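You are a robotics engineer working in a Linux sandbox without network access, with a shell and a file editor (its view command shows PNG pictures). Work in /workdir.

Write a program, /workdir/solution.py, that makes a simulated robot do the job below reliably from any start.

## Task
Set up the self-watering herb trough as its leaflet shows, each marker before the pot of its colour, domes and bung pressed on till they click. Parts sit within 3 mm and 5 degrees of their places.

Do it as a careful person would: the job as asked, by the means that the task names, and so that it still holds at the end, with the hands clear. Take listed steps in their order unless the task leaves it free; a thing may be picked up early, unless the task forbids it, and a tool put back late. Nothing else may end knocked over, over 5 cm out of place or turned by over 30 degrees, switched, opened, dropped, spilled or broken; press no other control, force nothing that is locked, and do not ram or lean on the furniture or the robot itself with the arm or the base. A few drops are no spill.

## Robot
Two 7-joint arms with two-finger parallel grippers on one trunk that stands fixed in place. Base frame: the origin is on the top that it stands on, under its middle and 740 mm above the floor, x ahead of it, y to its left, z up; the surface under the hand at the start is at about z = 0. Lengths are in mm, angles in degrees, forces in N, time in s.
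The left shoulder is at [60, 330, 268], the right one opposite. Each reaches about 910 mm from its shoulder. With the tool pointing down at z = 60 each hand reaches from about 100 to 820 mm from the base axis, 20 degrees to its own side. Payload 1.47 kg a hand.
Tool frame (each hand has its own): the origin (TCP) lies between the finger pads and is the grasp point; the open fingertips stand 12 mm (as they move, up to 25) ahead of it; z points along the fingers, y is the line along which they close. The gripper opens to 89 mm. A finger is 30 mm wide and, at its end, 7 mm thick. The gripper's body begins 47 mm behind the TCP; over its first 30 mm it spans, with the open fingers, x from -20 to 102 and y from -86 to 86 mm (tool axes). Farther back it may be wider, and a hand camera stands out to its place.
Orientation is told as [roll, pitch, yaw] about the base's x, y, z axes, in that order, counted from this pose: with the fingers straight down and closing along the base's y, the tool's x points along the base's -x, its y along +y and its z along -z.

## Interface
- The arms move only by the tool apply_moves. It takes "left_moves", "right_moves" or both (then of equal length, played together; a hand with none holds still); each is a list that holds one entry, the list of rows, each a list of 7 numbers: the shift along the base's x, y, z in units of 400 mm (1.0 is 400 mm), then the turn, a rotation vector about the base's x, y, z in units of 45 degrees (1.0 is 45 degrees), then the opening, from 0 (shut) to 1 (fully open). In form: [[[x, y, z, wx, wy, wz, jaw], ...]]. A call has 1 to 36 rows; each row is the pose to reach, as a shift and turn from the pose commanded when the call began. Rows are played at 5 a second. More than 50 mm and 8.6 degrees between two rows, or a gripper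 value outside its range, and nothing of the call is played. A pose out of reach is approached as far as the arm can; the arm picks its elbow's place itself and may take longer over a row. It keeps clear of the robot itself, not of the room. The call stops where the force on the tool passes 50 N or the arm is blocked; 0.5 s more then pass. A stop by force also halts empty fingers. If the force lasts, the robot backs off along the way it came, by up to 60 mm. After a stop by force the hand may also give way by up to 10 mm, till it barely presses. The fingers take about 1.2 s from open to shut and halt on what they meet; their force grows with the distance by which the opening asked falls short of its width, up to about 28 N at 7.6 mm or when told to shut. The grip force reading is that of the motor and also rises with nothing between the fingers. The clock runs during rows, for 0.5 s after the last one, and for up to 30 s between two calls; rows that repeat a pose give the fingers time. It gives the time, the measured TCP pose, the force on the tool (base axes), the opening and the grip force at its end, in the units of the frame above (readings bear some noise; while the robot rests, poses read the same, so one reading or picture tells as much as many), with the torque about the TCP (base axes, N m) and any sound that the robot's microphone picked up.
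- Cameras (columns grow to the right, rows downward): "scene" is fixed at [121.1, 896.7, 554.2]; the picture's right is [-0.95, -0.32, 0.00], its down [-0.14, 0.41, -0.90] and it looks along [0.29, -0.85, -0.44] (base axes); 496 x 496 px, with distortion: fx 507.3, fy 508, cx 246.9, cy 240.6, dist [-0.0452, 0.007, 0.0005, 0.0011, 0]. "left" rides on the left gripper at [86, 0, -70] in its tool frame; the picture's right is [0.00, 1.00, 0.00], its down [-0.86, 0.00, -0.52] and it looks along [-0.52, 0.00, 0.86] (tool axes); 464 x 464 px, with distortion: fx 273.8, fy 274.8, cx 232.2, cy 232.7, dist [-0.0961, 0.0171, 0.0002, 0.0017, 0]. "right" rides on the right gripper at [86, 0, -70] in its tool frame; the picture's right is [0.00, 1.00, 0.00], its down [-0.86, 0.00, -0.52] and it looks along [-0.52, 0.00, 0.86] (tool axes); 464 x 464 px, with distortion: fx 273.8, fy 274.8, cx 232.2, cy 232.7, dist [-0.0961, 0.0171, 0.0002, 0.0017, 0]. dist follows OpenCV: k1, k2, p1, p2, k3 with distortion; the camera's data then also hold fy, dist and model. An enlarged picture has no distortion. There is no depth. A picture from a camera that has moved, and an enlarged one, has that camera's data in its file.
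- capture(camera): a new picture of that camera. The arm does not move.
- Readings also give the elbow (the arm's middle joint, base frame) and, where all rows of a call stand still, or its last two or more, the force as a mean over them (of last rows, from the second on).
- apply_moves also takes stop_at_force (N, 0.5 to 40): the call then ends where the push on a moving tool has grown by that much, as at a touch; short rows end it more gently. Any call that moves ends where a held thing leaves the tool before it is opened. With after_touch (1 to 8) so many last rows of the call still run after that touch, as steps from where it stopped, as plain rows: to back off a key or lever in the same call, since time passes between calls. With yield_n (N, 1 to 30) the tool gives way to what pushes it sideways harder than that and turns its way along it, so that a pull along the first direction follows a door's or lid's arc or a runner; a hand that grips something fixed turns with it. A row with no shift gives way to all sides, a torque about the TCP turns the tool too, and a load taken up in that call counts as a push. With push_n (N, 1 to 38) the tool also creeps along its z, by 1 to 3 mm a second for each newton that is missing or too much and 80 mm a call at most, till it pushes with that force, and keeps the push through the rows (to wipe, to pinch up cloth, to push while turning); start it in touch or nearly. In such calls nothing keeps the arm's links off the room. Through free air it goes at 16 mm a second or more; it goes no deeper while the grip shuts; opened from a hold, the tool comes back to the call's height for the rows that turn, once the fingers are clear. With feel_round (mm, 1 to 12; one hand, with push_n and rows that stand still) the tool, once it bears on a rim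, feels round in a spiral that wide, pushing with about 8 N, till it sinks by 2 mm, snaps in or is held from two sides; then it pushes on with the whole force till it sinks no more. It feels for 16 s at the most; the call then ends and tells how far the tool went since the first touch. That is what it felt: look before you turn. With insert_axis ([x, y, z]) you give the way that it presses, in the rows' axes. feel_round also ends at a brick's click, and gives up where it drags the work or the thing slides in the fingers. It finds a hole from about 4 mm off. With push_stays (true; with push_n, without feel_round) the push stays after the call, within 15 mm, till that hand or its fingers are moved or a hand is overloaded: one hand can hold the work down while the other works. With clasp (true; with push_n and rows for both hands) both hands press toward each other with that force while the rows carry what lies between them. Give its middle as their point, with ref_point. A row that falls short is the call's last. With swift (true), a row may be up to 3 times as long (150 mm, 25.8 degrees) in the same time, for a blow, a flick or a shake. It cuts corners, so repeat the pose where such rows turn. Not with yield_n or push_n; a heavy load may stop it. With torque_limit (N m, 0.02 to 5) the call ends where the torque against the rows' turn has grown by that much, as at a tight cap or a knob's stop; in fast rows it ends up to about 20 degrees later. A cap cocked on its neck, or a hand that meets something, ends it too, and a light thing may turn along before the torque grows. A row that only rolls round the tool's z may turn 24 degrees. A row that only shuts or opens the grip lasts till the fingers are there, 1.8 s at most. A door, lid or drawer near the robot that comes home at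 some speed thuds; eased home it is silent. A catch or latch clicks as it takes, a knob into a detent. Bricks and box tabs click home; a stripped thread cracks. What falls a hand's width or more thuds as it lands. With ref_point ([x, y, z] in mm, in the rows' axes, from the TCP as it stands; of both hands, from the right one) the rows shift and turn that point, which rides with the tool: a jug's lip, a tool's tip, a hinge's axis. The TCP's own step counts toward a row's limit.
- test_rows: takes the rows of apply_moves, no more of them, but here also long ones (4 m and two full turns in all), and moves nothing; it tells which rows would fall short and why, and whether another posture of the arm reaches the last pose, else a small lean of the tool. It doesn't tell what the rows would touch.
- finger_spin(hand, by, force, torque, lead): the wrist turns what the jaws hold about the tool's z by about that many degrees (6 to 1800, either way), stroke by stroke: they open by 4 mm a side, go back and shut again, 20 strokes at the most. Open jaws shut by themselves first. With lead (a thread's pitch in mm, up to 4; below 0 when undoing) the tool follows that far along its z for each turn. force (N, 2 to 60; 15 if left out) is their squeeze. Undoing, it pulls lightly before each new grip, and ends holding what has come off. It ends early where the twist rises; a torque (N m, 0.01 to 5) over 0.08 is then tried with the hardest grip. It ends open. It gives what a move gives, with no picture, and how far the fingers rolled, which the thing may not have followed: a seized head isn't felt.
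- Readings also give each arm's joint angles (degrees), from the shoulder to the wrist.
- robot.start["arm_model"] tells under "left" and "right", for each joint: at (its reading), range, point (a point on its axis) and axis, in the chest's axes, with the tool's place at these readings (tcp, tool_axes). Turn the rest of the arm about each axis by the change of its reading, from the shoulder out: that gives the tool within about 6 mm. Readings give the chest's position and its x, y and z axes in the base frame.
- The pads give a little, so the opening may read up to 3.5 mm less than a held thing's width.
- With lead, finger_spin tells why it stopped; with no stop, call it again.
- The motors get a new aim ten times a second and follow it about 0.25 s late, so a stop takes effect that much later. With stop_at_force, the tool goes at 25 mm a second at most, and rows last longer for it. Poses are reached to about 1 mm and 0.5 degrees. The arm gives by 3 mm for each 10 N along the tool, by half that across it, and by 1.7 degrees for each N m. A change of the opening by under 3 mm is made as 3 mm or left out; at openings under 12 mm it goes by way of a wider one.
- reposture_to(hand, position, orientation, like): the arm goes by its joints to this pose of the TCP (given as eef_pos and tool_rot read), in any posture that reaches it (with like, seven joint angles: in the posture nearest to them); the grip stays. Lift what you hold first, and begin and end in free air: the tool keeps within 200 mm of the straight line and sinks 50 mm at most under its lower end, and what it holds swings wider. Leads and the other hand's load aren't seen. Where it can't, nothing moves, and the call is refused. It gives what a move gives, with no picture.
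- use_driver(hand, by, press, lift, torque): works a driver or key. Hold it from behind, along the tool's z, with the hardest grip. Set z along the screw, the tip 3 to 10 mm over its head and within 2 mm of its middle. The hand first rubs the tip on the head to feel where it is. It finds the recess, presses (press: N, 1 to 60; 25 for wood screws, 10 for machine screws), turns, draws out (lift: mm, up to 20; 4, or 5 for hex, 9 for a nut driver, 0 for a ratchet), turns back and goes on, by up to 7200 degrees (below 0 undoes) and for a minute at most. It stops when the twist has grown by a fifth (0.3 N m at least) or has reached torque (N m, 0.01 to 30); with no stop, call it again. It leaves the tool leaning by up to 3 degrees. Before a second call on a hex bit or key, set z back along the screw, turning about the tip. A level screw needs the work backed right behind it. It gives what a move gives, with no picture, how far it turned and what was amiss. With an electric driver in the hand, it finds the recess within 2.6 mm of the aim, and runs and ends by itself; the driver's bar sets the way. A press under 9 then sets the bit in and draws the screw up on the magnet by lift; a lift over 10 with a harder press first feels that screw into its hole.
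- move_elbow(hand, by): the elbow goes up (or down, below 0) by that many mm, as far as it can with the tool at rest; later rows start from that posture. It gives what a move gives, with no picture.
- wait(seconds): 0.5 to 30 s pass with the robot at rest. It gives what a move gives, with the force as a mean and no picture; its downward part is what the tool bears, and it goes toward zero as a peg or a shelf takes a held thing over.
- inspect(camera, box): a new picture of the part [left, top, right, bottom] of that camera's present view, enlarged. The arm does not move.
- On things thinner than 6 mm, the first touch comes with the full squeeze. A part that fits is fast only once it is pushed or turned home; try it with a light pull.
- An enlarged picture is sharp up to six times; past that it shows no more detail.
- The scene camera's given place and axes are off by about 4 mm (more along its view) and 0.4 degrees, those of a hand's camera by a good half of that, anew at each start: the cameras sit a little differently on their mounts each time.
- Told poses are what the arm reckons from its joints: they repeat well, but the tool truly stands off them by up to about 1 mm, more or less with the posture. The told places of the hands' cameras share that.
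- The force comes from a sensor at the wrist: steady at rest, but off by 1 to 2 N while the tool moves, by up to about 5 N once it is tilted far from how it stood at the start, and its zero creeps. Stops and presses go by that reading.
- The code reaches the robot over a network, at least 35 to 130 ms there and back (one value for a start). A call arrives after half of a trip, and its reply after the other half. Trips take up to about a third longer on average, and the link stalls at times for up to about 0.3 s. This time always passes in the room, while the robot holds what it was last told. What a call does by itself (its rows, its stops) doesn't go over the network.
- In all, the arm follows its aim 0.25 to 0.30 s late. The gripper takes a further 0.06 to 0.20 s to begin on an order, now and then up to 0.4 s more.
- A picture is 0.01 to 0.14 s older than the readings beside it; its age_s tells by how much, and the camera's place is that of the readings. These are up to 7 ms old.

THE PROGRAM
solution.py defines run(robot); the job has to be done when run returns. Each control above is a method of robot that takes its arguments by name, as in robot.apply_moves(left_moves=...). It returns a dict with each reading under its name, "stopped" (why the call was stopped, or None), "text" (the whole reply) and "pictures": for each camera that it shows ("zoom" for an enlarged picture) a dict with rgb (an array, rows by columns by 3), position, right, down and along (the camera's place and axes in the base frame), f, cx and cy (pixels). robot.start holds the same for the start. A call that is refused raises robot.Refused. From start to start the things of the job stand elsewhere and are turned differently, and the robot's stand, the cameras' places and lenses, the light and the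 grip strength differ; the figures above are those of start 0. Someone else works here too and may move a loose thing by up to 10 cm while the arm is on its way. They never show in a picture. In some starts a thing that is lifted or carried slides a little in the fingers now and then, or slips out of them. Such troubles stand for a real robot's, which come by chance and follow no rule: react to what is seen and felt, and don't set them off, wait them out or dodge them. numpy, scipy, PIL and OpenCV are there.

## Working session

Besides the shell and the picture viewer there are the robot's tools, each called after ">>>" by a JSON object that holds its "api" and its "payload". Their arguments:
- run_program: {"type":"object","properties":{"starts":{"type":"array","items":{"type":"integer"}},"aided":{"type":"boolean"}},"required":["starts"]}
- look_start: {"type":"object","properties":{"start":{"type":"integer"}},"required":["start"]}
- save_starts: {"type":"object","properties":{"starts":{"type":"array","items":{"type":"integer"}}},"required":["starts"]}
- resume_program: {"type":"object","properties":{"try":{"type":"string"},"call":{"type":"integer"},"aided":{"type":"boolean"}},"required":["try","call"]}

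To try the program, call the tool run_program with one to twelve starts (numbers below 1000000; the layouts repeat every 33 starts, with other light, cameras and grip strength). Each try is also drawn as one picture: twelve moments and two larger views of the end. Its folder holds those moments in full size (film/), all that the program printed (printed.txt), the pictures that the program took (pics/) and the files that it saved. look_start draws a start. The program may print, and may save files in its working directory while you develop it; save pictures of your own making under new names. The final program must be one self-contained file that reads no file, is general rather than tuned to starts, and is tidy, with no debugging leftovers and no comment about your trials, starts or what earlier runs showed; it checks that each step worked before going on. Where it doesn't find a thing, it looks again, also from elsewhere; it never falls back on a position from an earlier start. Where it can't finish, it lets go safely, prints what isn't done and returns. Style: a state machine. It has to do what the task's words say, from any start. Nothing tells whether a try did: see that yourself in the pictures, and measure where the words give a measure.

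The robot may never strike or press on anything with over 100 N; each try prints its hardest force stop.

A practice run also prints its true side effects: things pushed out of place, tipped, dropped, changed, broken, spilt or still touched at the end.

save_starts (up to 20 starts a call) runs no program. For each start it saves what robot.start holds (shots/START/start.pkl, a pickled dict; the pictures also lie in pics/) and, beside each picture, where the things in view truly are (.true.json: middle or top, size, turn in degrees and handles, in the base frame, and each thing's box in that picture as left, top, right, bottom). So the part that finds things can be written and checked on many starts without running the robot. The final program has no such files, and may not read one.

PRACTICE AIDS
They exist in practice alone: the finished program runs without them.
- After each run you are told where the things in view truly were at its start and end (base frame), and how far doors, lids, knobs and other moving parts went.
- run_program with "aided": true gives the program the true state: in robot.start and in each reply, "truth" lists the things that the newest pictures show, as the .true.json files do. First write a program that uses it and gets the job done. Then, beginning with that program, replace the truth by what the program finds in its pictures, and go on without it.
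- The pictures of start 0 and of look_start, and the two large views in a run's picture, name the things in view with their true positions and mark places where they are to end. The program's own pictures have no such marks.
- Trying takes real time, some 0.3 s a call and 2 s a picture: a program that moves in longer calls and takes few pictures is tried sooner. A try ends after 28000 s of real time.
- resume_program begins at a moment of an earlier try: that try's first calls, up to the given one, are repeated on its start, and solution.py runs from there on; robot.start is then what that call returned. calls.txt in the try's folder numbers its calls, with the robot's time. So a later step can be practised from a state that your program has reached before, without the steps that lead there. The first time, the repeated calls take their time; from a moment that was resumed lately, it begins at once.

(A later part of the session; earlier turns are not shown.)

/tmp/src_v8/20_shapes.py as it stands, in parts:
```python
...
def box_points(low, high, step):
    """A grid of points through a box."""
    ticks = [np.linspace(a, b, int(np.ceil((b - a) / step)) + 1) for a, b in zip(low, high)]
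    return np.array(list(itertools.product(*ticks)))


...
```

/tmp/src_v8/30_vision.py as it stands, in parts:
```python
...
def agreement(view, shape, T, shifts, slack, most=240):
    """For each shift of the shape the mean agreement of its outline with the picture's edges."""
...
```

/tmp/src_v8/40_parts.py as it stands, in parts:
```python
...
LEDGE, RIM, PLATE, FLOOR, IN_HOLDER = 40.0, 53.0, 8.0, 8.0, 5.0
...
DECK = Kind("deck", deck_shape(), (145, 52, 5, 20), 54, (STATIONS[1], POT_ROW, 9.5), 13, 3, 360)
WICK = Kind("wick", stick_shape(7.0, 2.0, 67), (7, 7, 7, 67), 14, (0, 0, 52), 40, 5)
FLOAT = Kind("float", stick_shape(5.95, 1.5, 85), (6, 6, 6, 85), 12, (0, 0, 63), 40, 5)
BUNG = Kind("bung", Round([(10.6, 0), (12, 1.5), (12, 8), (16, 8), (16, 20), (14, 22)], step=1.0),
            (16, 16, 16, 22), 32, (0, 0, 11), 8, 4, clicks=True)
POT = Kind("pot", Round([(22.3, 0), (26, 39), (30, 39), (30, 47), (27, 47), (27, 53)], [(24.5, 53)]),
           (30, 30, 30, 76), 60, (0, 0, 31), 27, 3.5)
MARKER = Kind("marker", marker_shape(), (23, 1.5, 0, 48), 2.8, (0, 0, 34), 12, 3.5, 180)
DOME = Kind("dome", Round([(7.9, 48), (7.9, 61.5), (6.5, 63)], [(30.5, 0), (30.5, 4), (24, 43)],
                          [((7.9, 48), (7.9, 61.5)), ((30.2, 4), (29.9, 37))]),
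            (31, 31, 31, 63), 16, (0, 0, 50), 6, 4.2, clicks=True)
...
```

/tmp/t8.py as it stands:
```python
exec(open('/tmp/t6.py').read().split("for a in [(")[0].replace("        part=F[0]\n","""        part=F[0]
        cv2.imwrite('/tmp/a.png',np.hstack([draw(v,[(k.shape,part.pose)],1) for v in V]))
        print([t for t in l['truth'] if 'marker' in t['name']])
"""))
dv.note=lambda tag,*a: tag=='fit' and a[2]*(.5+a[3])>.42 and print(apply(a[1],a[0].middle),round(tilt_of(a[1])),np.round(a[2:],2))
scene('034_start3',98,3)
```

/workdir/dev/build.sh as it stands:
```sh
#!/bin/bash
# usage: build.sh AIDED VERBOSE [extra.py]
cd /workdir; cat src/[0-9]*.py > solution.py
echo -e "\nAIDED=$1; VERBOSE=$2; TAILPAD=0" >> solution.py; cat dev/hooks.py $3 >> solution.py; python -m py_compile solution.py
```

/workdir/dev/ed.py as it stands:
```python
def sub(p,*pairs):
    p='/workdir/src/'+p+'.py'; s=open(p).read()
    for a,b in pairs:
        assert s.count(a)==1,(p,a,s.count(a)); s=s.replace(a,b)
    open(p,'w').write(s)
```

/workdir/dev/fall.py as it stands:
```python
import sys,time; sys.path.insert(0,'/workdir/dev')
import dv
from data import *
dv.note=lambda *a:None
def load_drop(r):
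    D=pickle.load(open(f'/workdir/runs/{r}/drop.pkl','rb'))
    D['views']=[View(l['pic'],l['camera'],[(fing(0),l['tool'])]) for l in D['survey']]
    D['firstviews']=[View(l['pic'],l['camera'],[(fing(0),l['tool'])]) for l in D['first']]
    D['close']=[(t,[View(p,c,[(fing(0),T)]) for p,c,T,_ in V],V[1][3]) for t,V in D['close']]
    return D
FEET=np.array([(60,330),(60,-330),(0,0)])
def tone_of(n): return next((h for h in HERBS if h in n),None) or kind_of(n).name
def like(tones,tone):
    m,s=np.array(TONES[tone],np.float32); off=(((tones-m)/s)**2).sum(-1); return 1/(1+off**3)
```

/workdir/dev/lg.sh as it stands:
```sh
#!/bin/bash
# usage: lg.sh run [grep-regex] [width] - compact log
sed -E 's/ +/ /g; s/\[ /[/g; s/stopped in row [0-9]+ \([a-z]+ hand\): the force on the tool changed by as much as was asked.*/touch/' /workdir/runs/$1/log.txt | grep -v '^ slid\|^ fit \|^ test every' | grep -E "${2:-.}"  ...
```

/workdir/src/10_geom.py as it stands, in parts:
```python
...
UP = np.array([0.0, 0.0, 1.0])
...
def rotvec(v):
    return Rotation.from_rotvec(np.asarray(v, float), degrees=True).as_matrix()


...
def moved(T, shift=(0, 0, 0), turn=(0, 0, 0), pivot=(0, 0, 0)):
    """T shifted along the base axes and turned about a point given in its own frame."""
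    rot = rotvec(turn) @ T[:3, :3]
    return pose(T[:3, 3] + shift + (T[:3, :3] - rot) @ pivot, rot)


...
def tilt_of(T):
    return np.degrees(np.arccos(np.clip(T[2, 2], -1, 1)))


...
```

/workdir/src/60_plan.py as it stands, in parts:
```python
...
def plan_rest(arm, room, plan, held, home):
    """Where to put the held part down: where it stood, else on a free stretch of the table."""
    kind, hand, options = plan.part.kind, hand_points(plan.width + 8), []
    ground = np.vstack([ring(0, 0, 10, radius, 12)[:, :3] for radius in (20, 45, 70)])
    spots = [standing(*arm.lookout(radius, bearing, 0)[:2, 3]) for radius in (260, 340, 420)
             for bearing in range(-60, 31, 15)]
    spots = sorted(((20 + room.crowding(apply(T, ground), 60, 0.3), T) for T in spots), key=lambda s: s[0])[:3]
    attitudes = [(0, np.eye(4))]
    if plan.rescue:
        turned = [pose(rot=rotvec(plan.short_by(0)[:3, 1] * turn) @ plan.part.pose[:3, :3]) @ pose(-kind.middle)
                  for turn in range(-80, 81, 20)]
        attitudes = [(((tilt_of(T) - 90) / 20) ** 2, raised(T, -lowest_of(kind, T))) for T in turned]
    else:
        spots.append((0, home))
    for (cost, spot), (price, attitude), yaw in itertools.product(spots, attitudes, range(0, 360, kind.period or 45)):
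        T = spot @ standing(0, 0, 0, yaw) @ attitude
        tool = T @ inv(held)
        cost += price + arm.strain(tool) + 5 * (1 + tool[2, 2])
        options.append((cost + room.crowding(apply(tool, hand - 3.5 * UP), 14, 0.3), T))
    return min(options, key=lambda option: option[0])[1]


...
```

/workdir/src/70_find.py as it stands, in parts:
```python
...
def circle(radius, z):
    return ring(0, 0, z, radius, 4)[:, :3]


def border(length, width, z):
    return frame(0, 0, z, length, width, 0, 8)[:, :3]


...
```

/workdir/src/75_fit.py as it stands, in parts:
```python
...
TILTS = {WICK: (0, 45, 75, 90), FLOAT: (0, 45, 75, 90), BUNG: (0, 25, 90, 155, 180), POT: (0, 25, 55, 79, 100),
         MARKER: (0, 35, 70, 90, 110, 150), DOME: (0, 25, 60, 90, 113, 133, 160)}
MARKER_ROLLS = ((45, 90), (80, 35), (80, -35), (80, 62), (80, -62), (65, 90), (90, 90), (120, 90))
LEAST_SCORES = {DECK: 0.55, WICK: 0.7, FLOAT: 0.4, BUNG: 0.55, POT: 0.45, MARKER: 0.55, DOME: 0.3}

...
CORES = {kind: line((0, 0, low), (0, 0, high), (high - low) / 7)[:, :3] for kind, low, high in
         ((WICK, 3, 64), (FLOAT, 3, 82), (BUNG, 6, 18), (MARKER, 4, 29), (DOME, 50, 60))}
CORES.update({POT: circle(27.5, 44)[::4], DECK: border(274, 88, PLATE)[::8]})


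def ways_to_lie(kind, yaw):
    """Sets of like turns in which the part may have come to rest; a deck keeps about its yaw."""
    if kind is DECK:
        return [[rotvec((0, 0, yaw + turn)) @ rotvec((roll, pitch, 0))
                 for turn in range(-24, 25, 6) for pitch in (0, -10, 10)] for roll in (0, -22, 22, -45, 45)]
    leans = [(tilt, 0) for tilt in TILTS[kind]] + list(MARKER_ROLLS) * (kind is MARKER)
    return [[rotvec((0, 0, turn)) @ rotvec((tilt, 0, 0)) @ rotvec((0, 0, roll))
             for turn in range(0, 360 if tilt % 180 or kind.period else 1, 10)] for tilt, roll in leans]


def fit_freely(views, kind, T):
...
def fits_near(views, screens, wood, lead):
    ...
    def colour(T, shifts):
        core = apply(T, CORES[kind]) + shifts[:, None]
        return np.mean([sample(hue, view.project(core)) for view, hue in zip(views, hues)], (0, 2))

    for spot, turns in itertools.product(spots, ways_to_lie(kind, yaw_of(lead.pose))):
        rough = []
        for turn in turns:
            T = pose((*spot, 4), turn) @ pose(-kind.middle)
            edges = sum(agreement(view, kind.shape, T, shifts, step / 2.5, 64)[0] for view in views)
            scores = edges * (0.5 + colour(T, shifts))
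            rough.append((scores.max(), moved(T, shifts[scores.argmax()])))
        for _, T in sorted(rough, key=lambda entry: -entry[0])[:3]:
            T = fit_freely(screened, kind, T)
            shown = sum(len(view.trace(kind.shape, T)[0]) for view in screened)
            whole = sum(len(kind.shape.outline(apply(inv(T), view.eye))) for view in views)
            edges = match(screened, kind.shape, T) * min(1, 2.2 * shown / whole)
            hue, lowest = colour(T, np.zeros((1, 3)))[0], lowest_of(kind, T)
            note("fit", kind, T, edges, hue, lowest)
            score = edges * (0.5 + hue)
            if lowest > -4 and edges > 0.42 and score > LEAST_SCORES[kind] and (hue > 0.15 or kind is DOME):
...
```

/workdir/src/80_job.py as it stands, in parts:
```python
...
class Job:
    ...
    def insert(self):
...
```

View /tmp/a.png

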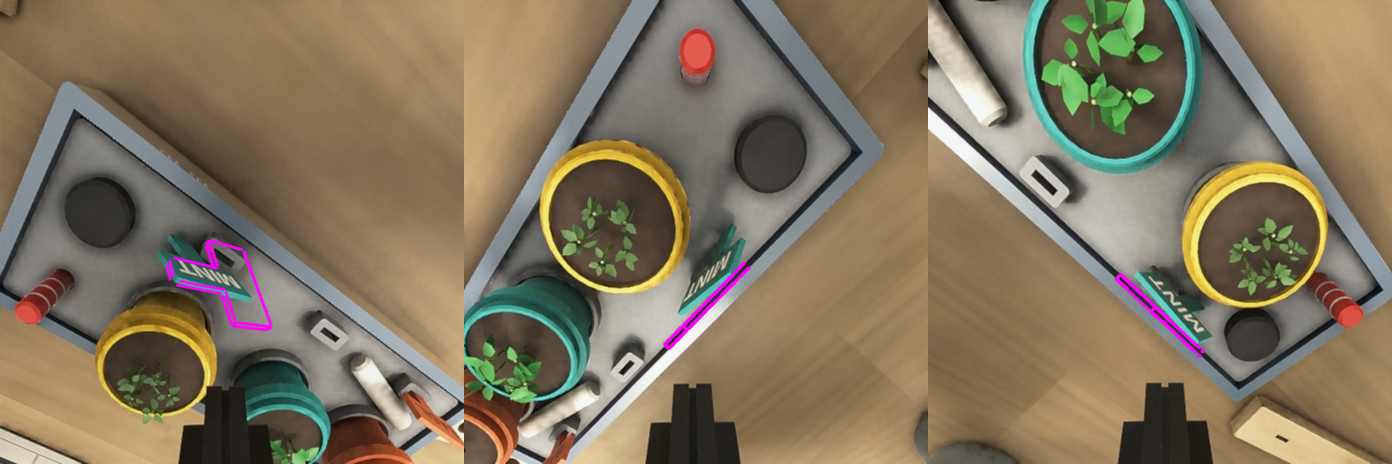

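```bash
cd /workdir; python - <<'E'
import sys; sys.path.insert(0,'dev')
from ed import sub
sub('75_fit',
("""         MARKER: (0, 35, 70, 90, 110, 150), DOME: (0, 25, 60, 90, 113, 133, 160)}
MARKER_ROLLS = ((45, 90), (80, 35), (80, -35), (80, 62), (80, -62), (65, 90), (90, 90), (120, 90))
""","""         MARKER: (0, 22, 45, 68, 90, 112, 135, 160), DOME: (0, 25, 60, 90, 113, 133, 160)}
"""),
("""((WICK, 3, 64), (FLOAT, 3, 82), (BUNG, 6, 18), (MARKER, 4, 29), (DOME, 50, 60))}
CORES.update({POT: circle(27.5, 44)[::4], DECK: border(274, 88, PLATE)[::8]})
""","""((WICK, 3, 64), (FLOAT, 3, 82), (BUNG, 6, 18), (DOME, 50, 60))}
CORES.update({POT: circle(27.5, 44)[::4], DECK: border(274, 88, PLATE)[::8],
              MARKER: np.vstack([box_points((-19, 0, 29), (19, 0, 45), 19), box_points(4 * UP, 22 * UP, 6)])})
"""),
("""    leans = [(tilt, 0) for tilt in TILTS[kind]] + list(MARKER_ROLLS) * (kind is MARKER)
    return [[rotvec((0, 0, turn)) @ rotvec((tilt, 0, 0)) @ rotvec((0, 0, roll))
             for turn in range(0, 360 if tilt % 180 or kind.period else 1, 10)] for tilt, roll in leans]
""","""    return [[rotvec((0, 0, turn)) @ rotvec((tilt, 0, 0)) @ rotvec((0, 0, roll))
             for turn in range(0, 360 if tilt % 180 else 1, 10) for roll in range(0, kind.period or 1, 30 if tilt else 10)]
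            for tilt in TILTS[kind]]
"""),
("""            edges = sum(agreement(view, kind.shape, T, shifts, step / 2.5, 64)[0] for view in views)
            scores = edges * (0.5 + colour(T, shifts))
            rough.append((scores.max(), moved(T, shifts[scores.argmax()])))
""","""            hue = colour(T, shifts)
            likely = np.argsort(-hue)[:None if kind in (DOME, DECK) else 200]
            edges = sum(agreement(view, kind.shape, T, shifts[likely], step / 2.5, 64)[0] for view in views)
            scores = edges * (0.2 + hue[likely])
            rough.append((scores.max(), moved(T, shifts[likely[scores.argmax()]])))
"""),
("(0.2 + hue[likely])","(hue[likely] + (0.5 if kind is DOME else 0.1))"))
sub('60_plan',("((tilt_of(T) - 90) / 20) ** 2, raised","((tilt_of(T) - (120 if kind is DOME else 90)) / 20) ** 2, raised"))
E
export OMP_NUM_THREADS=1 OPENBLAS_NUM_THREADS=1; (python /tmp/t7.py a > /tmp/o_a.txt 2>&1 &) ; python /tmp/t8.py;  timeout 400 python /tmp/t7.py b > /tmp/o_b.txt 2>&1; cat /tmp/o_a.txt /tmp/o_b.txt | sed -E 's/np\.float(64|32)//g; s/array//; s/ +/ /g; s/[()]//g' | grep -v 'None F None' | cut -c1-110
```

```text
[306.31  19.64  70.19] 32 [ 0.76  0.51 48.55]
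[298.76  24.06  85.67] 28 [ 0.63  0.21 63.37]
[298.94  12.9   76.29] 48 [ 0.56  0.37 57.81]
[296.12  17.42  78.63] 39 [ 0.71  0.21 58.02]
[299.81  26.79  88.54] 68 [ 0.67  0.18 69.57]
[298.83  24.39  85.93] 89 [ 0.71  0.26 63.92]
[297.44  14.8   77.08] 134 [ 0.55  0.31 46.28]
[297.57  37.71  81.46] 132 [ 0.69  0.14 50.31]
[307.98  28.43 102.6 ] 155 [ 0.53  0.32 74.09]
[298.76  24.06  85.67] 28 [ 0.63  0.21 63.37]
[295.97  20.05  69.17] 30 [ 0.52  0.35 47.15]
[283.08  27.38  40.86] 33 [ 0.64  0.19 19.19]
[298.94  12.9   76.29] 48 [ 0.56  0.37 57.81]
[296.12  17.42  78.63] 39 [ 0.71  0.21 58.02]
[301.22  24.09  84.18] 71 [ 0.53  0.34 64.59]
[299.81  26.79  88.54] 68 [ 0.67  0.18 69.57]
[298.83  24.39  85.93] 89 [ 0.71  0.26 63.92]
[283.64  38.55  39.4 ] 121 [0.67 0.18 8.53]
[297.44  14.8   77.08] 134 [ 0.55  0.31 46.28]
[297.57  37.71  81.46] 132 [ 0.69  0.14 50.31]
[291.11  15.29  64.31] 150 [ 0.68  0.18 34.94]
[{'name': 'basil marker', 'centre': [301.0, 187.0, 72.0], 'size': [46.0, 3.0, 48.0], 'yaw': -91.0, 'tilt': 0, 'foot_top_z': [48.0, 96.0]}, {'name': 'mint marker', 'centre': [305.0, 19.0, 71.0], 'size': [46.0, 3.0, 48.0], 'yaw': -86.0, 'tilt': 32, 'foot_top_z': [38.0, 103.0]}, {'name': 'thyme marker', 'centre': [281.0, -237.0, 29.0], 'size': [46.0, 3.0, 48.0], 'yaw': -77.0, 'tilt': 6, 'foot_top_z': [5.0, 53.0]}]
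034_start3 98 marker [306.31  19.64  70.19] 32 74
    right 11.7 46 57 10 False [-0.   -3.34 56.63] 34 [0. 0. 1.]
    right 11.7 46 57 -10 False [-0.   -3.34 56.63] 34 [0. 0. 1.]
    right 12.3 46 57 20 False [-0.   -6.7  55.75] 37 [0. 0. 1.]
    rest [ 299.68 -448.96    2.24] 49 43 t 1
0.0 t90 wick near 50 T 1.2, 0.81, 0.99 F 0.28, 0.3, 0.44, [385., -87., 58.], 88 12
0.1 t90 wick near 63 T 0.96, 0.71, 0.86 F 0.34, 0.33, 0.53, [382., -58., 94.], 45 11
0.2 t79 pot near 22 T 0.71, 0.73, 0.48 F None 24
0.3 t90 marker near 37 T 0.95, 0.89, 0.58 F None 47
0.4 t90 wick near 52 T 1.2, 0.82, 0.97 F 0.19, 0.25, 0.27, [412., 215., 56.], 39 8
0.5 t90 marker near 28 T 1.33, 0.9, 0.99 F None 45
0.6 t90 float near 37 T 0.63, 0.58, 0.59 F 0.49, 0.44, 0.6, [321., -77., 86.], 34 8
0.7 t133 dome near 22 T 0.42, 0.59, 0.21 F 0.24, 0.47, 0.01, [ 369., -208., 65.], 48 43
0.8 t116 dome near 42 T 0.52, 0.54, 0.47 F 0.32, 0.33, 0.48, [314., -46., 38.], 116 36
1.0 t90 wick near 42 T 1.23, 0.82, 1.0 F 0.53, 0.58, 0.42, [210., 351., 24.], 90 11
1.1 t79 pot near 37 T 0.74, 0.68, 0.59 F None 23
1.2 t90 marker near 53 T 1.15, 0.78, 0.96 F 0.16, 0.22, 0.22, [320., 220., 33.], 50 44
1.3 t90 wick near 56 T 1.02, 0.7, 0.95 F 0.11, 0.21, 0.01, [331., 426., 111.], 14 8
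1.4 t79 pot near 25 T 0.62, 0.71, 0.37 F None 15
1.5 t90 marker near 64 T 0.84, 0.89, 0.44 F 0.23, 0.34, 0.17, [263., -58., 38.], 110 42
1.6 t103 wick near 42 T 1.21, 0.81, 1.0 F 0.36, 0.33, 0.59, [252., 144., 38.], 10 10
1.7 t79 pot near 33 T 0.86, 0.75, 0.65 F None 15
1.8 t90 float near 48 T 0.8, 0.64, 0.75 F None 8
1.9 t133 dome near 51 T 0.37, 0.64, 0.08 F 0.15, 0.29, 0.01, [499., -46., 65.], 21 36
#3 wick near 278 T None F 0.44, 0.36, 0.73, [ 342., -281., 60.], 87 11
#3 float near 264 T None F 0.19, 0.38, 0.01, [ 322., -177., 147.], 75 4
#3 bung near 191 T None F 0.3, 0.39, 0.27, [ 351., -153., 59.], 161 4
#3 pot near 477 T None F 0.25, 0.33, 0.26, [ 312., -214., 86.], 61 22
#3 marker near 456 T None F 0.25, 0.51, 0.0, [ 320., -167., 125.], 52 21
#3 dome near 156 T None F 0.25, 0.48, 0.01, [ 399., -151., 33.], 164 22
#12 wick near 138 T None F 0.49, 0.39, 0.76, [332., -36., 47.], 90 12
#12 float near 245 T None F 0.16, 0.33, 0.0, [392., -72., 79.], 76 4
#12 bung near 286 T None F 0.56, 0.65, 0.35, [ 376., -100., 132.], 13 15
#12 pot near 382 T None F 0.44, 0.77, 0.07, [360., -73., 43.], 0 7
#12 marker near 551 T None F 0.29, 0.57, 0.0, [323., -72., 102.], 133 18
#12 dome near 202 T None F 0.23, 0.45, 0.02, [360., -69., 68.], 14 17
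#23 wick near 64 T 1.19, 0.8, 1.0 F 0.38, 0.35, 0.58, [222., 46., 36.], 71 8
#28 wick near 26 T 1.21, 0.8, 1.0 F 0.52, 0.37, 0.9, [563., 26., 8.], 90 10
#50 wick near 250 T None F 0.46, 0.39, 0.7, [ 377., -263., 65.], 43 10
#50 float near 34 T 0.52, 0.53, 0.48 F 0.47, 0.43, 0.6, [ 361., -294., 77.], 0 7
#50 bung near 68 T 1.08, 0.72, 1.0 F 0.34, 0.33, 0.54, [ 295., -223., 41.], 167 13
#50 pot near 628 T None F 0.19, 0.26, 0.21, [ 305., -335., 29.], 108 7
#50 marker near 306 T None F 0.18, 0.34, 0.02, [ 372., -302., 119.], 11 22
#50 dome near 191 T None F 0.15, 0.3, 0.01, [ 357., -286., 44.], 102 18
#67 pot near 250 T None F 0.0, 0.0, 0.0, [359., 285., 101.], 11 8
#104 dome near 23 T 0.97, 0.66, 0.97 F 0.23, 0.16, 0.95, [ 536., -188., 55.], 85 39
#114 wick near 132 T None F 0.32, 0.37, 0.35, [ 304., -156., 83.], 87 8
#114 float near 150 T None F 0.15, 0.3, 0.01, [ 272., -201., 49.], 82 3
#114 bung near 124 T None F 0.3, 0.3, 0.5, [305., -66., 41.], 90 12
#114 pot near 87 T 0.65, 0.82, 0.3 F 0.22, 0.28, 0.26, [ 305., -155., 84.], 74 22
#114 marker near 108 T None F 0.31, 0.63, 0.0, [ 297., -209., 102.], 8 40
```

```bash
cd /workdir; cp -r src /tmp/src_v9; (echo "CHANCE=dict(deck=.3,wick=.45,float=.7,bung=.6,pot=.4,marker=.4,dome=.3); FRAC=(0.05,1)"; cat dev/slip.py) > /tmp/x4.py; dev/build.sh 1 0 /tmp/x4.py; (while sleep 60; do free -m | awk 'NR==2{print $3}'; done > /tmp/mem.txt 2>&1 &)
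```

```text
(no output)
```

>>> {"api": "run_program", "payload": {"starts": [0,3,8,10], "aided": true}}

```text
start 0: the program ran to its end; ended at 1297 s after 665 calls; force stops 0; side effects: none; picture: runs/035_start0/film.png
truly, at the start (base frame, mm): stoneware trough middle [341.0, 26.0, 27.0], turned -91.0 degrees; trough deck middle [480.0, 25.0, 10.0], turned -90.0 degrees; wick stick middle [181.0, 304.0, 39.0], turned -82.0 degrees; basil seedling pot middle [440.0, 335.0, 38.0], turned 117.0 degrees; basil marker middle [202.0, -347.0, 29.0], turned -78.0 degrees; wick stick middle [188.0, 254.0, 39.0], turned -82.0 degrees; mint seedling pot middle [567.0, 421.0, 38.0], turned -94.0 degrees; mint marker middle [170.0, -190.0, 29.0], turned -78.0 degrees; wick stick middle [195.0, 205.0, 39.0], turned -82.0 degrees; thyme seedling pot middle [193.0, 14.0, 38.0], turned 31.0 degrees; thyme marker middle [186.0, -268.0, 29.0], turned -78.0 degrees; level float middle [202.0, 155.0, 48.0], turned -82.0 degrees; seedling dome middle [339.0, -506.0, 32.0], turned -49.0 degrees; seedling dome middle [289.0, -384.0, 32.0], turned 27.0 degrees; seedling dome middle [568.0, -304.0, 32.0], turned -156.0 degrees; filler bung middle [425.0, -175.0, 11.0], turned -22.0 degrees
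truly, at the end (base frame, mm): stoneware trough middle [341.0, 26.0, 27.0], turned -91.0 degrees; trough deck middle [342.0, 26.0, 50.0], turned -91.0 degrees; basil seedling pot middle [549.0, 465.0, 29.0], turned -40.0 degrees; basil marker middle [303.0, 129.0, 72.0], turned 89.0 degrees; wick stick middle [356.0, 51.0, 42.0], turned 94.0 degrees; mint seedling pot middle [357.0, 50.0, 86.0], turned 100.0 degrees; mint marker middle [302.0, 51.0, 72.0], turned -91.0 degrees; wick stick middle [357.0, 128.0, 42.0], turned -52.0 degrees; thyme seedling pot middle [356.0, -27.0, 86.0], turned 16.0 degrees; thyme marker middle [301.0, -28.0, 72.0], turned -91.0 degrees; level float middle [367.0, -92.0, 51.0], turned -101.0 degrees; seedling dome middle [356.0, -27.0, 128.0], turned 27.0 degrees; seedling dome middle [357.0, 50.0, 128.0], turned 98.0 degrees; seedling dome middle [568.0, -304.0, 32.0], turned -156.0 degrees; filler bung middle [319.0, -90.0, 51.0], turned -84.0 degrees
The herb trough is set up.
|de |wi |wi DROP0.5 carry>check_grip check_grip>recover LYING( stick,[346, 57, 62],103) study+ recover>choose |wi lift>offer |wi |wi |fl DROP0.5 carry>check_grip check_grip>recover study+ recover>choose |fl |bu DROP0.1 carry>check_grip check_grip>recover study+ recover>choose |bu |bpo DROP0.9 carry>check_grip check_grip>recover LYING(ng pot,[546, 468, 29],79) study- recover>survey |bpo locate>survey incomplete incomplete survey>hunt study+ choose>survey incomplete incomplete survey>hunt study+ choose>survey incomplete incomplete survey>hunt study+ choose>finish FAILED finish>choose |mpo |tpo |bma |mma |tma |do |do leans [0, 0, 0] real 1378

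start 3: the program ran to its end; ended at 1141 s after 572 calls; force stops 0; side effects: none; picture: runs/035_start3/film.png
truly, at the start (base frame, mm): stoneware trough middle [338.0, 84.0, 27.0], turned -91.0 degrees; trough deck middle [480.0, 75.0, 10.0], turned -90.0 degrees; wick stick middle [267.0, 432.0, 39.0], turned -74.0 degrees; basil seedling pot middle [199.0, 536.0, 38.0], turned -96.0 degrees; basil marker middle [302.0, -314.0, 29.0], turned -76.0 degrees; wick stick middle [281.0, 384.0, 39.0], turned -74.0 degrees; mint seedling pot middle [485.0, 504.0, 38.0], turned 72.0 degrees; mint marker middle [263.0, -159.0, 29.0], turned -76.0 degrees; wick stick middle [294.0, 336.0, 39.0], turned -74.0 degrees; thyme marker middle [282.0, -237.0, 29.0], turned -76.0 degrees; level float middle [308.0, 288.0, 48.0], turned -74.0 degrees; seedling dome middle [422.0, -173.0, 32.0], turned -174.0 degrees; seedling dome middle [42.0, -161.0, 32.0], turned -53.0 degrees; seedling dome middle [433.0, -419.0, 32.0], turned 13.0 degrees; filler bung middle [252.0, -405.0, 11.0], turned -124.0 degrees; wick block middle [287.0, 360.0, 11.0], turned -74.0 degrees
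truly, at the end (base frame, mm): stoneware trough middle [339.0, 84.0, 27.0], turned -91.0 degrees; trough deck middle [339.0, 84.0, 50.0], turned -91.0 degrees; wick stick middle [355.0, 185.0, 42.0], turned -134.0 degrees; basil seedling pot middle [356.0, 185.0, 86.0], turned 173.0 degrees; basil marker middle [301.0, 187.0, 72.0], turned 89.0 degrees; wick stick middle [353.0, 107.0, 42.0], turned -121.0 degrees; mint seedling pot middle [354.0, 108.0, 86.0], turned -5.0 degrees; mint marker middle [299.0, 108.0, 72.0], turned -91.0 degrees; wick stick middle [352.0, 30.0, 42.0], turned 29.0 degrees; thyme seedling pot middle [353.0, 29.0, 86.0], turned -46.0 degrees; thyme marker middle [298.0, 31.0, 72.0], turned -91.0 degrees; level float middle [364.0, -35.0, 51.0], turned -118.0 degrees; seedling dome middle [356.0, 185.0, 128.0], turned -144.0 degrees; seedling dome middle [353.0, 29.0, 128.0], turned -100.0 degrees; seedling dome middle [354.0, 108.0, 128.0], turned 88.0 degrees; filler bung middle [316.0, -32.0, 51.0], turned -93.0 degrees
The herb trough is set up.
|de |wi |wi DROP0.6 carry>check_grip check_grip>recover study+ recover>choose |wi LYING( stick,[368, 142, 62],76) LYING( stick,[365, 151, 61],79) choose>survey incomplete incomplete survey>hunt study+ |wi(c5) lift>offer |wi LYING( stick,[352, 31, 138],180) LYING( stick,[351, 31, 89],180) LYING( stick,[353, 31, 42],180) |fl DROP0.5 carry>check_grip check_grip>recover LYING( float,[328, 75, 54],90) study+ recover>choose |fl(c6) lift>offer |fl LYING( float,[364, -34, 99],180) LYING( float,[364, -33, 51],180) |bu feel LYING( stick,[353, 29, 42],178) |bpo |mpo |tpo |bma |mma lean3/6 verify>choose |mma(c13) |tma |do |do |do leans [0, 0, 0] real 1321

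start 8: the program ran to its end; ended at 3124 s after 1430 calls; force stops 0; side effects: none; picture: runs/035_start8/film.png
truly, at the start (base frame, mm): stoneware trough middle [345.0, 96.0, 27.0], turned 89.0 degrees; trough deck middle [480.0, 75.0, 10.0], turned -90.0 degrees; wick stick middle [215.0, 413.0, 39.0], turned -98.0 degrees; basil seedling pot middle [548.0, 396.0, 38.0], turned -100.0 degrees; wick stick middle [208.0, 363.0, 39.0], turned -98.0 degrees; mint seedling pot middle [439.0, 485.0, 38.0], turned 14.0 degrees; mint marker middle [155.0, -47.0, 29.0], turned -89.0 degrees; wick stick middle [202.0, 314.0, 39.0], turned -98.0 degrees; thyme seedling pot middle [351.0, 374.0, 38.0], turned -147.0 degrees; thyme marker middle [157.0, -127.0, 29.0], turned -89.0 degrees; level float middle [195.0, 264.0, 48.0], turned -98.0 degrees; seedling dome middle [357.0, -167.0, 32.0], turned 30.0 degrees; seedling dome middle [242.0, -332.0, 32.0], turned -51.0 degrees; seedling dome middle [422.0, -274.0, 32.0], turned -80.0 degrees; filler bung middle [510.0, -172.0, 11.0], turned -110.0 degrees; herb trough leaflet middle [651.0, 88.0, 133.0], turned -91.0 degrees
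truly, at the end (base frame, mm): stoneware trough middle [345.0, 96.0, 27.0], turned 89.0 degrees; trough deck middle [345.0, 96.0, 50.0], turned -92.0 degrees; basil seedling pot middle [361.0, 198.0, 86.0], turned -129.0 degrees; basil marker middle [308.0, 199.0, 72.0], turned -92.0 degrees; wick stick middle [349.0, 83.0, 55.0], turned 94.0 degrees; mint seedling pot middle [360.0, 121.0, 86.0], turned 65.0 degrees; mint marker middle [235.0, 88.0, 24.0], turned 79.0 degrees; thyme marker middle [304.0, 43.0, 72.0], turned -92.0 degrees; level float middle [369.0, -22.0, 51.0], turned 49.0 degrees; seedling dome middle [361.0, 198.0, 128.0], turned 73.0 degrees; seedling dome middle [242.0, -332.0, 32.0], turned -51.0 degrees; seedling dome middle [360.0, 121.0, 128.0], turned -133.0 degrees; filler bung middle [321.0, -19.0, 51.0], turned -115.0 degrees
The herb trough is set up.
|de |wi |wi DROP0.8 carry>check_grip check_grip>recover LYING( stick,[348, 85, 55],90) study- recover>survey incomplete |wi choose>survey incomplete choose>survey incomplete incomplete survey>hunt study- study+ choose>survey incomplete incomplete survey>hunt study+ choose>survey incomplete incomplete survey>hunt study+ choose>finish FAILED finish>choose |fl DROP0.6 carry>check_grip check_grip>recover LYING( float,[509, 41, 6],90) study- recover>survey |fl locate>survey |fl locate>survey incomplete incomplete survey>hunt study+ |fl lift>offer |fl LYING( float,[369, -24, 99],180) LYING( float,[369, -23, 51],179) |bu DROP0.7 carry>check_grip check_grip>recover LYING(r bung,[337, 7, 64],90) study+ recover>choose |bu lift>offer |bu |bpo slide5/0 |mpo DROP0.6 carry>check_grip check_grip>recover LYING(ng pot,[508, 237, 29],79) study+ recover>choose |mpo lift>offer |mpo |tpo DROP0.9 carry>check_grip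 check_grip>recover LYING(ng pot,[744, -250, 29],79) study- recover>survey |tpo locate>survey incomplete incomplete survey>hunt choose>survey incomplete incomplete survey>hunt choose>survey incomplete incomplete survey>hunt choose>finish FAILED finish>choose |bma |mma DROP0.2 carry>check_grip check_grip>recover study- recover>survey incomplete |mma there-marker0.36 LYING(marker,[234, 89, 94],180) LYING(marker,[306, 131, 88],180) feel insert>check_grip check_grip>carry feel insert>check_grip check_grip>carry feel insert>check_grip check_grip>carry feel insert>check_grip check_grip>put_back put_back>choose |mma LYING(marker,[235, 88, 24],180) locate>survey incomplete incomplete survey>hunt study- choose>survey incomplete incomplete survey>hunt choose>finish FAILED finish>choose |tma |do |do DROP0.5 carry>check_grip check_grip>recover LYING(g dome,[405, -87, 26],131) study+ recover>choose |do(c13) lift>lay_aside LYING(g dome,[394, 459, 26],133) study+ lay_aside>choose |do lift>offer |do slide5/2 review>choose |fl LYING( float,[372, -22, 121],175) leans [0, 0] real 3562

start 10: the program ran to its end; ended at 2475 s after 1121 calls; force stops 0; side effects: none; picture: runs/035_start10/film.png
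truly, at the start (base frame, mm): stoneware trough middle [333.0, -116.0, 27.0], turned -85.0 degrees; trough deck middle [480.0, -125.0, 10.0], turned -90.0 degrees; wick stick middle [134.0, 240.0, 39.0], turned -61.0 degrees; basil seedling pot middle [216.0, 393.0, 38.0], turned 11.0 degrees; basil marker middle [237.0, -507.0, 29.0], turned -79.0 degrees; wick stick middle [158.0, 196.0, 39.0], turned -61.0 degrees; mint seedling pot middle [336.0, 349.0, 38.0], turned 37.0 degrees; mint marker middle [206.0, -350.0, 29.0], turned -79.0 degrees; wick stick middle [182.0, 152.0, 39.0], turned -61.0 degrees; thyme seedling pot middle [371.0, 188.0, 38.0], turned -18.0 degrees; thyme marker middle [222.0, -429.0, 29.0], turned -79.0 degrees; level float middle [206.0, 108.0, 48.0], turned -61.0 degrees; seedling dome middle [188.0, -178.0, 32.0], turned 75.0 degrees; seedling dome middle [419.0, -499.0, 32.0], turned -67.0 degrees; seedling dome middle [458.0, -625.0, 32.0], turned -53.0 degrees; filler bung middle [356.0, -377.0, 11.0], turned 2.0 degrees
truly, at the end (base frame, mm): stoneware trough middle [333.0, -116.0, 27.0], turned -85.0 degrees; trough deck middle [334.0, -116.0, 50.0], turned -85.0 degrees; wick stick middle [352.0, -169.0, 42.0], turned -131.0 degrees; basil seedling pot middle [340.0, -14.0, 86.0], turned -59.0 degrees; basil marker middle [286.0, -18.0, 72.0], turned 95.0 degrees; mint seedling pot middle [347.0, -92.0, 86.0], turned -19.0 degrees; mint marker middle [311.0, -153.0, 55.0], turned 69.0 degrees; thyme seedling pot middle [724.0, 401.0, 29.0], turned 48.0 degrees; thyme marker middle [299.0, -173.0, 72.0], turned -86.0 degrees; level float middle [370.0, -232.0, 51.0], turned -117.0 degrees; seedling dome middle [347.0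, -92.0, 128.0], turned 65.0 degrees; seedling dome middle [256.0, -250.0, 27.0], turned 112.0 degrees; seedling dome middle [340.0, -14.0, 128.0], turned 27.0 degrees; filler bung middle [322.0, -234.0, 51.0], turned 21.0 degrees; label block middle [222.0, -429.0, 9.0], turned -79.0 degrees
The herb trough is set up.
|de |wi |wi DROP0.8 carry>check_grip check_grip>recover study+ recover>choose |wi |wi |fl |bu |bpo |mpo |tpo DROP0.2 carry>check_grip check_grip>recover LYING(ng pot,[724, 401, 29],79) study- recover>survey incomplete |tpo locate>survey incomplete incomplete survey>hunt choose>survey incomplete incomplete survey>hunt choose>survey incomplete incomplete survey>hunt choose>finish FAILED finish>choose |bma |mma DROP0.9 carry>check_grip check_grip>recover LYING(marker,[311, -153, 55],75) study+ recover>choose choose>survey incomplete incomplete survey>hunt study+ choose>survey incomplete incomplete survey>hunt study+ choose>survey incomplete incomplete survey>hunt study+ choose>finish FAILED finish>choose |tma DROP0.3 carry>check_grip check_grip>recover LYING(marker,[282, -501, 2],90) study- recover>survey incomplete |tma locate>survey incomplete |tma locate>survey incomplete incomplete survey>hunt study+ |tma(c11) lift>lay_aside LYING(marker,[189, -105, 2],90) study+ lay_aside>choose |tma take>back_off study+ back_off>choose |tma take>back_off study+ back_off>choose |tma(c5) lift>offer |tma(c13) |do DROP0.6 carry>check_grip check_grip>recover LYING(g dome,[256, -250, 27],117) study- recover>survey |do |do leans [0, 2] real 2803
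```

```bash
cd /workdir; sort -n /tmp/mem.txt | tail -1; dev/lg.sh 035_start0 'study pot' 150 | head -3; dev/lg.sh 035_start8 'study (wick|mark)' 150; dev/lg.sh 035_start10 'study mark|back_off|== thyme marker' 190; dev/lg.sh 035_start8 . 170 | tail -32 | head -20
```

```text
2582
 study pot #59 near [352. 128.1 167.6] ->
 study pot #62 near [531.7 461.2 38. ] -> [547.5 468. 29.3] TRUE err [1.5 -0. 0.3] tilt 78.7/79 tilt 79
 study pot #63 near [547.5 468. 29.3] -> [547.4 467.9 29.3] TRUE err [1.4 -0.1 0.3] tilt 78.8/79 tilt 79
 study wick #17 near [363.5 128.6 144.4] ->
 study wick #26 near [321. 224. 33.5] ->
 study wick #27 near [312. 158. 33.5] -> [327.6 233.7 46.5] TRUE err [-34.4 36.7 4.5] tilt 89.9/0 tilt 90
 study wick #28 near [312. 158. 33.5] -> [328. 233.3 47.2] TRUE err [-34. 36.3 5.2] tilt 90.0/0 tilt 90
 study wick #29 near [312. 158. 33.5] -> [330.3 233.4 46.2] TRUE err [-31.7 36.4 4.2] tilt 87.2/0 tilt 87
 study marker #90 near [219.1 -2.1 113.7] ->
 study marker #103 near [233.9 78.5 29. ] ->
 study marker #74 near [294.5 -132.9 169.4] -> [311.5 -153. 55.4] TRUE err [0.5 0. 0.4] tilt 76.7/75 tilt 77
 study marker #75 near [311.5 -153. 55.4] -> [311.4 -153. 54.9] TRUE err [0.4 -0. -0.1] tilt 76.4/75 tilt 76
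 study marker #76 near [311.4 -153. 54.9] -> [311.5 -153. 54.8] TRUE err [0.5 -0. -0.2] tilt 76.5/75 tilt 77
 study marker #77 near [311.5 -153. 54.8] -> [311.6 -153.1 54.8] TRUE err [0.6 -0.1 -0.2] tilt 76.7/75 tilt 77
== thyme marker t=1448.9 right cost 0.75 w 2.8 lean 10 polar [193. -32. -48.] [287. 34. 60.] sp 18.8 G [-4.4 0. 60.8] slant 10 q [26. -29. 5. 153. 3. 56. -100.]
 study marker #79 near [272.7 -380.5 109.8] ->
== thyme marker t=1642.8 left cost 2.77 w 2.8 lean 20 polar [662. 10. 121.] [564. -65. -20.] sp 18.8 G [8.6 0. 61.7] slant 20 q [-10. -44. 13. 134. 9. 89. -11.]
== thyme marker t=1750.4 left cost 1.20 w 2.8 lean 10 polar [632. 7. 137.] [560. -65. -21.] sp 18.8 G [4.4 0. 60.8] slant 10 q [-41. -14. -4. 103. -1. 91. 1.]
 study marker #84 near [291. -499. 24.] -> [282. -501. 1.8] TRUE err [0. -0. -0.2] tilt 89.8/90 tilt 90
== thyme marker t=1869.7 right cost 11.28 w 46 lean -90 polar [291. -36. 37.] ASIDE sp 57 G [0. 19.9 37.1] slant 1 q [-24. -30. -16. 160. -10. 50. -90.]
 study marker #86 near [189.8 -104.7 1.8] -> [190.3 -104.7 1.7] TRUE err [1.3 0.3 -0.3] tilt 89.3/90 tilt 89
== thyme marker t=1987.3 left cost 2.08 w 12 lean 89 polar [458. -72. 72.] RAISE sp 23 G [0. -22. 9.3] slant 0 q [-43. -14. -1. 103. -0. 91. 1.]
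 >>> take -> back_off t=2004.5
 study marker #88 near [190.5 -104.5 1.5] -> [190. -95.7 2. ] TRUE err [1. -0.7 0. ] tilt 88.4/90 tilt 88
 >>> back_off -> choose t=2037.8
== thyme marker t=2076.7 right cost 2.13 w 12 lean 88 polar [276. 58. -58.] RAISE sp 23 G [0. -22. 9.6] slant 0 q [-44. -14. -1. 103. -0. 90. 0.]
 >>> take -> back_off t=2090.7
 study marker #90 near [190.6 -95.1 1.6] -> [189.5 -103.9 1.9] TRUE err [0.5 0.1 -0.1] tilt 88.8/90 tilt 89
 >>> back_off -> choose t=2108.2
== thyme marker t=2149.1 left cost 4.97 w 12 lean 79 polar [456. -72. 72.] RAISE sp 23 G [0. 24. 13.7] slant 10 q [-40. -14. -4. 103. -1. 91. 1.]
== thyme marker t=2202.5 right cost 12.90 w 46 lean -12 polar [389. 55. -9.] [280. 34. -29.] sp 62 G [-0. -4.9 54.4] slant 7 q [-43. -14. -1. 103. -0. 91. 0.]
 there float 0.79
 r 3078.4 n1 {'stop_at_force': 8} err [-0.2 0.1 0.4] [0.4 -0.1 -0.1] F [-0.3 -0.6 0.6] op 27.9 0.1
 LYING level float [372.0, -22.0, 121.0] 175
 held float #145 at [368.1 -23.1 77.3] d [-0. -0.9 0.5] [-0.7 0. 0.1] sc 0.79 sh 0.92 TRUE err [-0.1 0.3 -1.3] tilt 5.3/175
 LYING level float [369.0, -23.0, 210.0] 180
 sight deck #146 at [344.9 96.2 38.9] d [-1.3 0.3 -1.1] [0.1 0.3 0.1] sc 0.87 sh 0.94 TRUE err [-0.1 0.2 -1.1] tilt 0.3/0
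 held float #147 at [369.2 -23. 167. ] d [-0.2 -0.9 0.5] [-0.6 0.2 -0. ] sc 0.74 sh 0.94 TRUE err [0.4 -0.1 -0.5] tilt 0.3/180
 held float #148 at [368.4 -22.4 53.7] d [-0.1 -0.7 0.5] [-0.5 0. -0. ] sc 0.72 sh 0.88 TRUE err [-0.5 0.4 -0.8] tilt 0.3/180
 sight deck #149 at [345. 96. 39.2] d [0.3 -0.4 -0.8] [0.1 0.1 -0. ] sc 0.82 sh 0.84 TRUE err [0. -0. -0.8] tilt 0.1/0
 r 3094.5 n22 {'stop_at_force': 11} err [0.8 0.4 5.1] [0.2 0.1 0. ] F [-0.3 -0.6 1.1] op 12.0 24.6 touch
 in [0.7 0.7 0.1]
 sight deck #150 at [345.3 96.2 39.2] d [0.4 0.2 -0.8] [0.1 0.2 0.1] sc 0.86 sh 0.90 TRUE err [0.4 0.2 -0.8] tilt 0.2/0
 sight float #151 at [367.6 -23.1 6.7] d [-1.4 -0.8 -0.1] [-0.6 0.8 0. ] sc 0.72 sh 0.86 TRUE err [-0.7 -0.8 -1.8] tilt 1.1/180
 off float [0.3 -0.5 -0.1] tilt 1.0 TRUE err [-0.7 -0.8 -1.8] tilt 1.1/180
 sight deck #152 at [345.3 96.7 40.1] d [0.1 0.4 0.1] [0.1 -0.3 -0.3] sc 0.70 sh 0.70 TRUE err [0.2 0.7 0.1] tilt 0.3/0
 sight marker #153 at [308.5 199.9 47.1] d [0. -0. -1.] [0. 0.2 -0. ] sc 0.82 sh 0.97 TRUE err [0.4 0.8 -0.9] tilt 0.2/0
 off marker [0. 0.4 -0.2] tilt 0.5 TRUE err [0.6 0.8 -0. ] tilt 0.2/0
 sight deck #154 at [345.2 96.6 39.1] d [-0.2 -0.3 -0.9] [0.1 -0.4 0. ] sc 0.73 sh 0.66 TRUE err [0.2 0.5 -0.9] tilt 0.4/0
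 sight dome #155 at [361.8 197.9 94.5] d [-0.3 -0.1 0. ] [-0. 0.3 0. ] sc 0.75 sh 0.82 TRUE err [0.7 -0.2 -2. ] tilt 0.1/0
 off dome [0. 0. 0.] tilt 0.3 TRUE err [0.7 -0.2 -2. ] tilt 0.1/0
```

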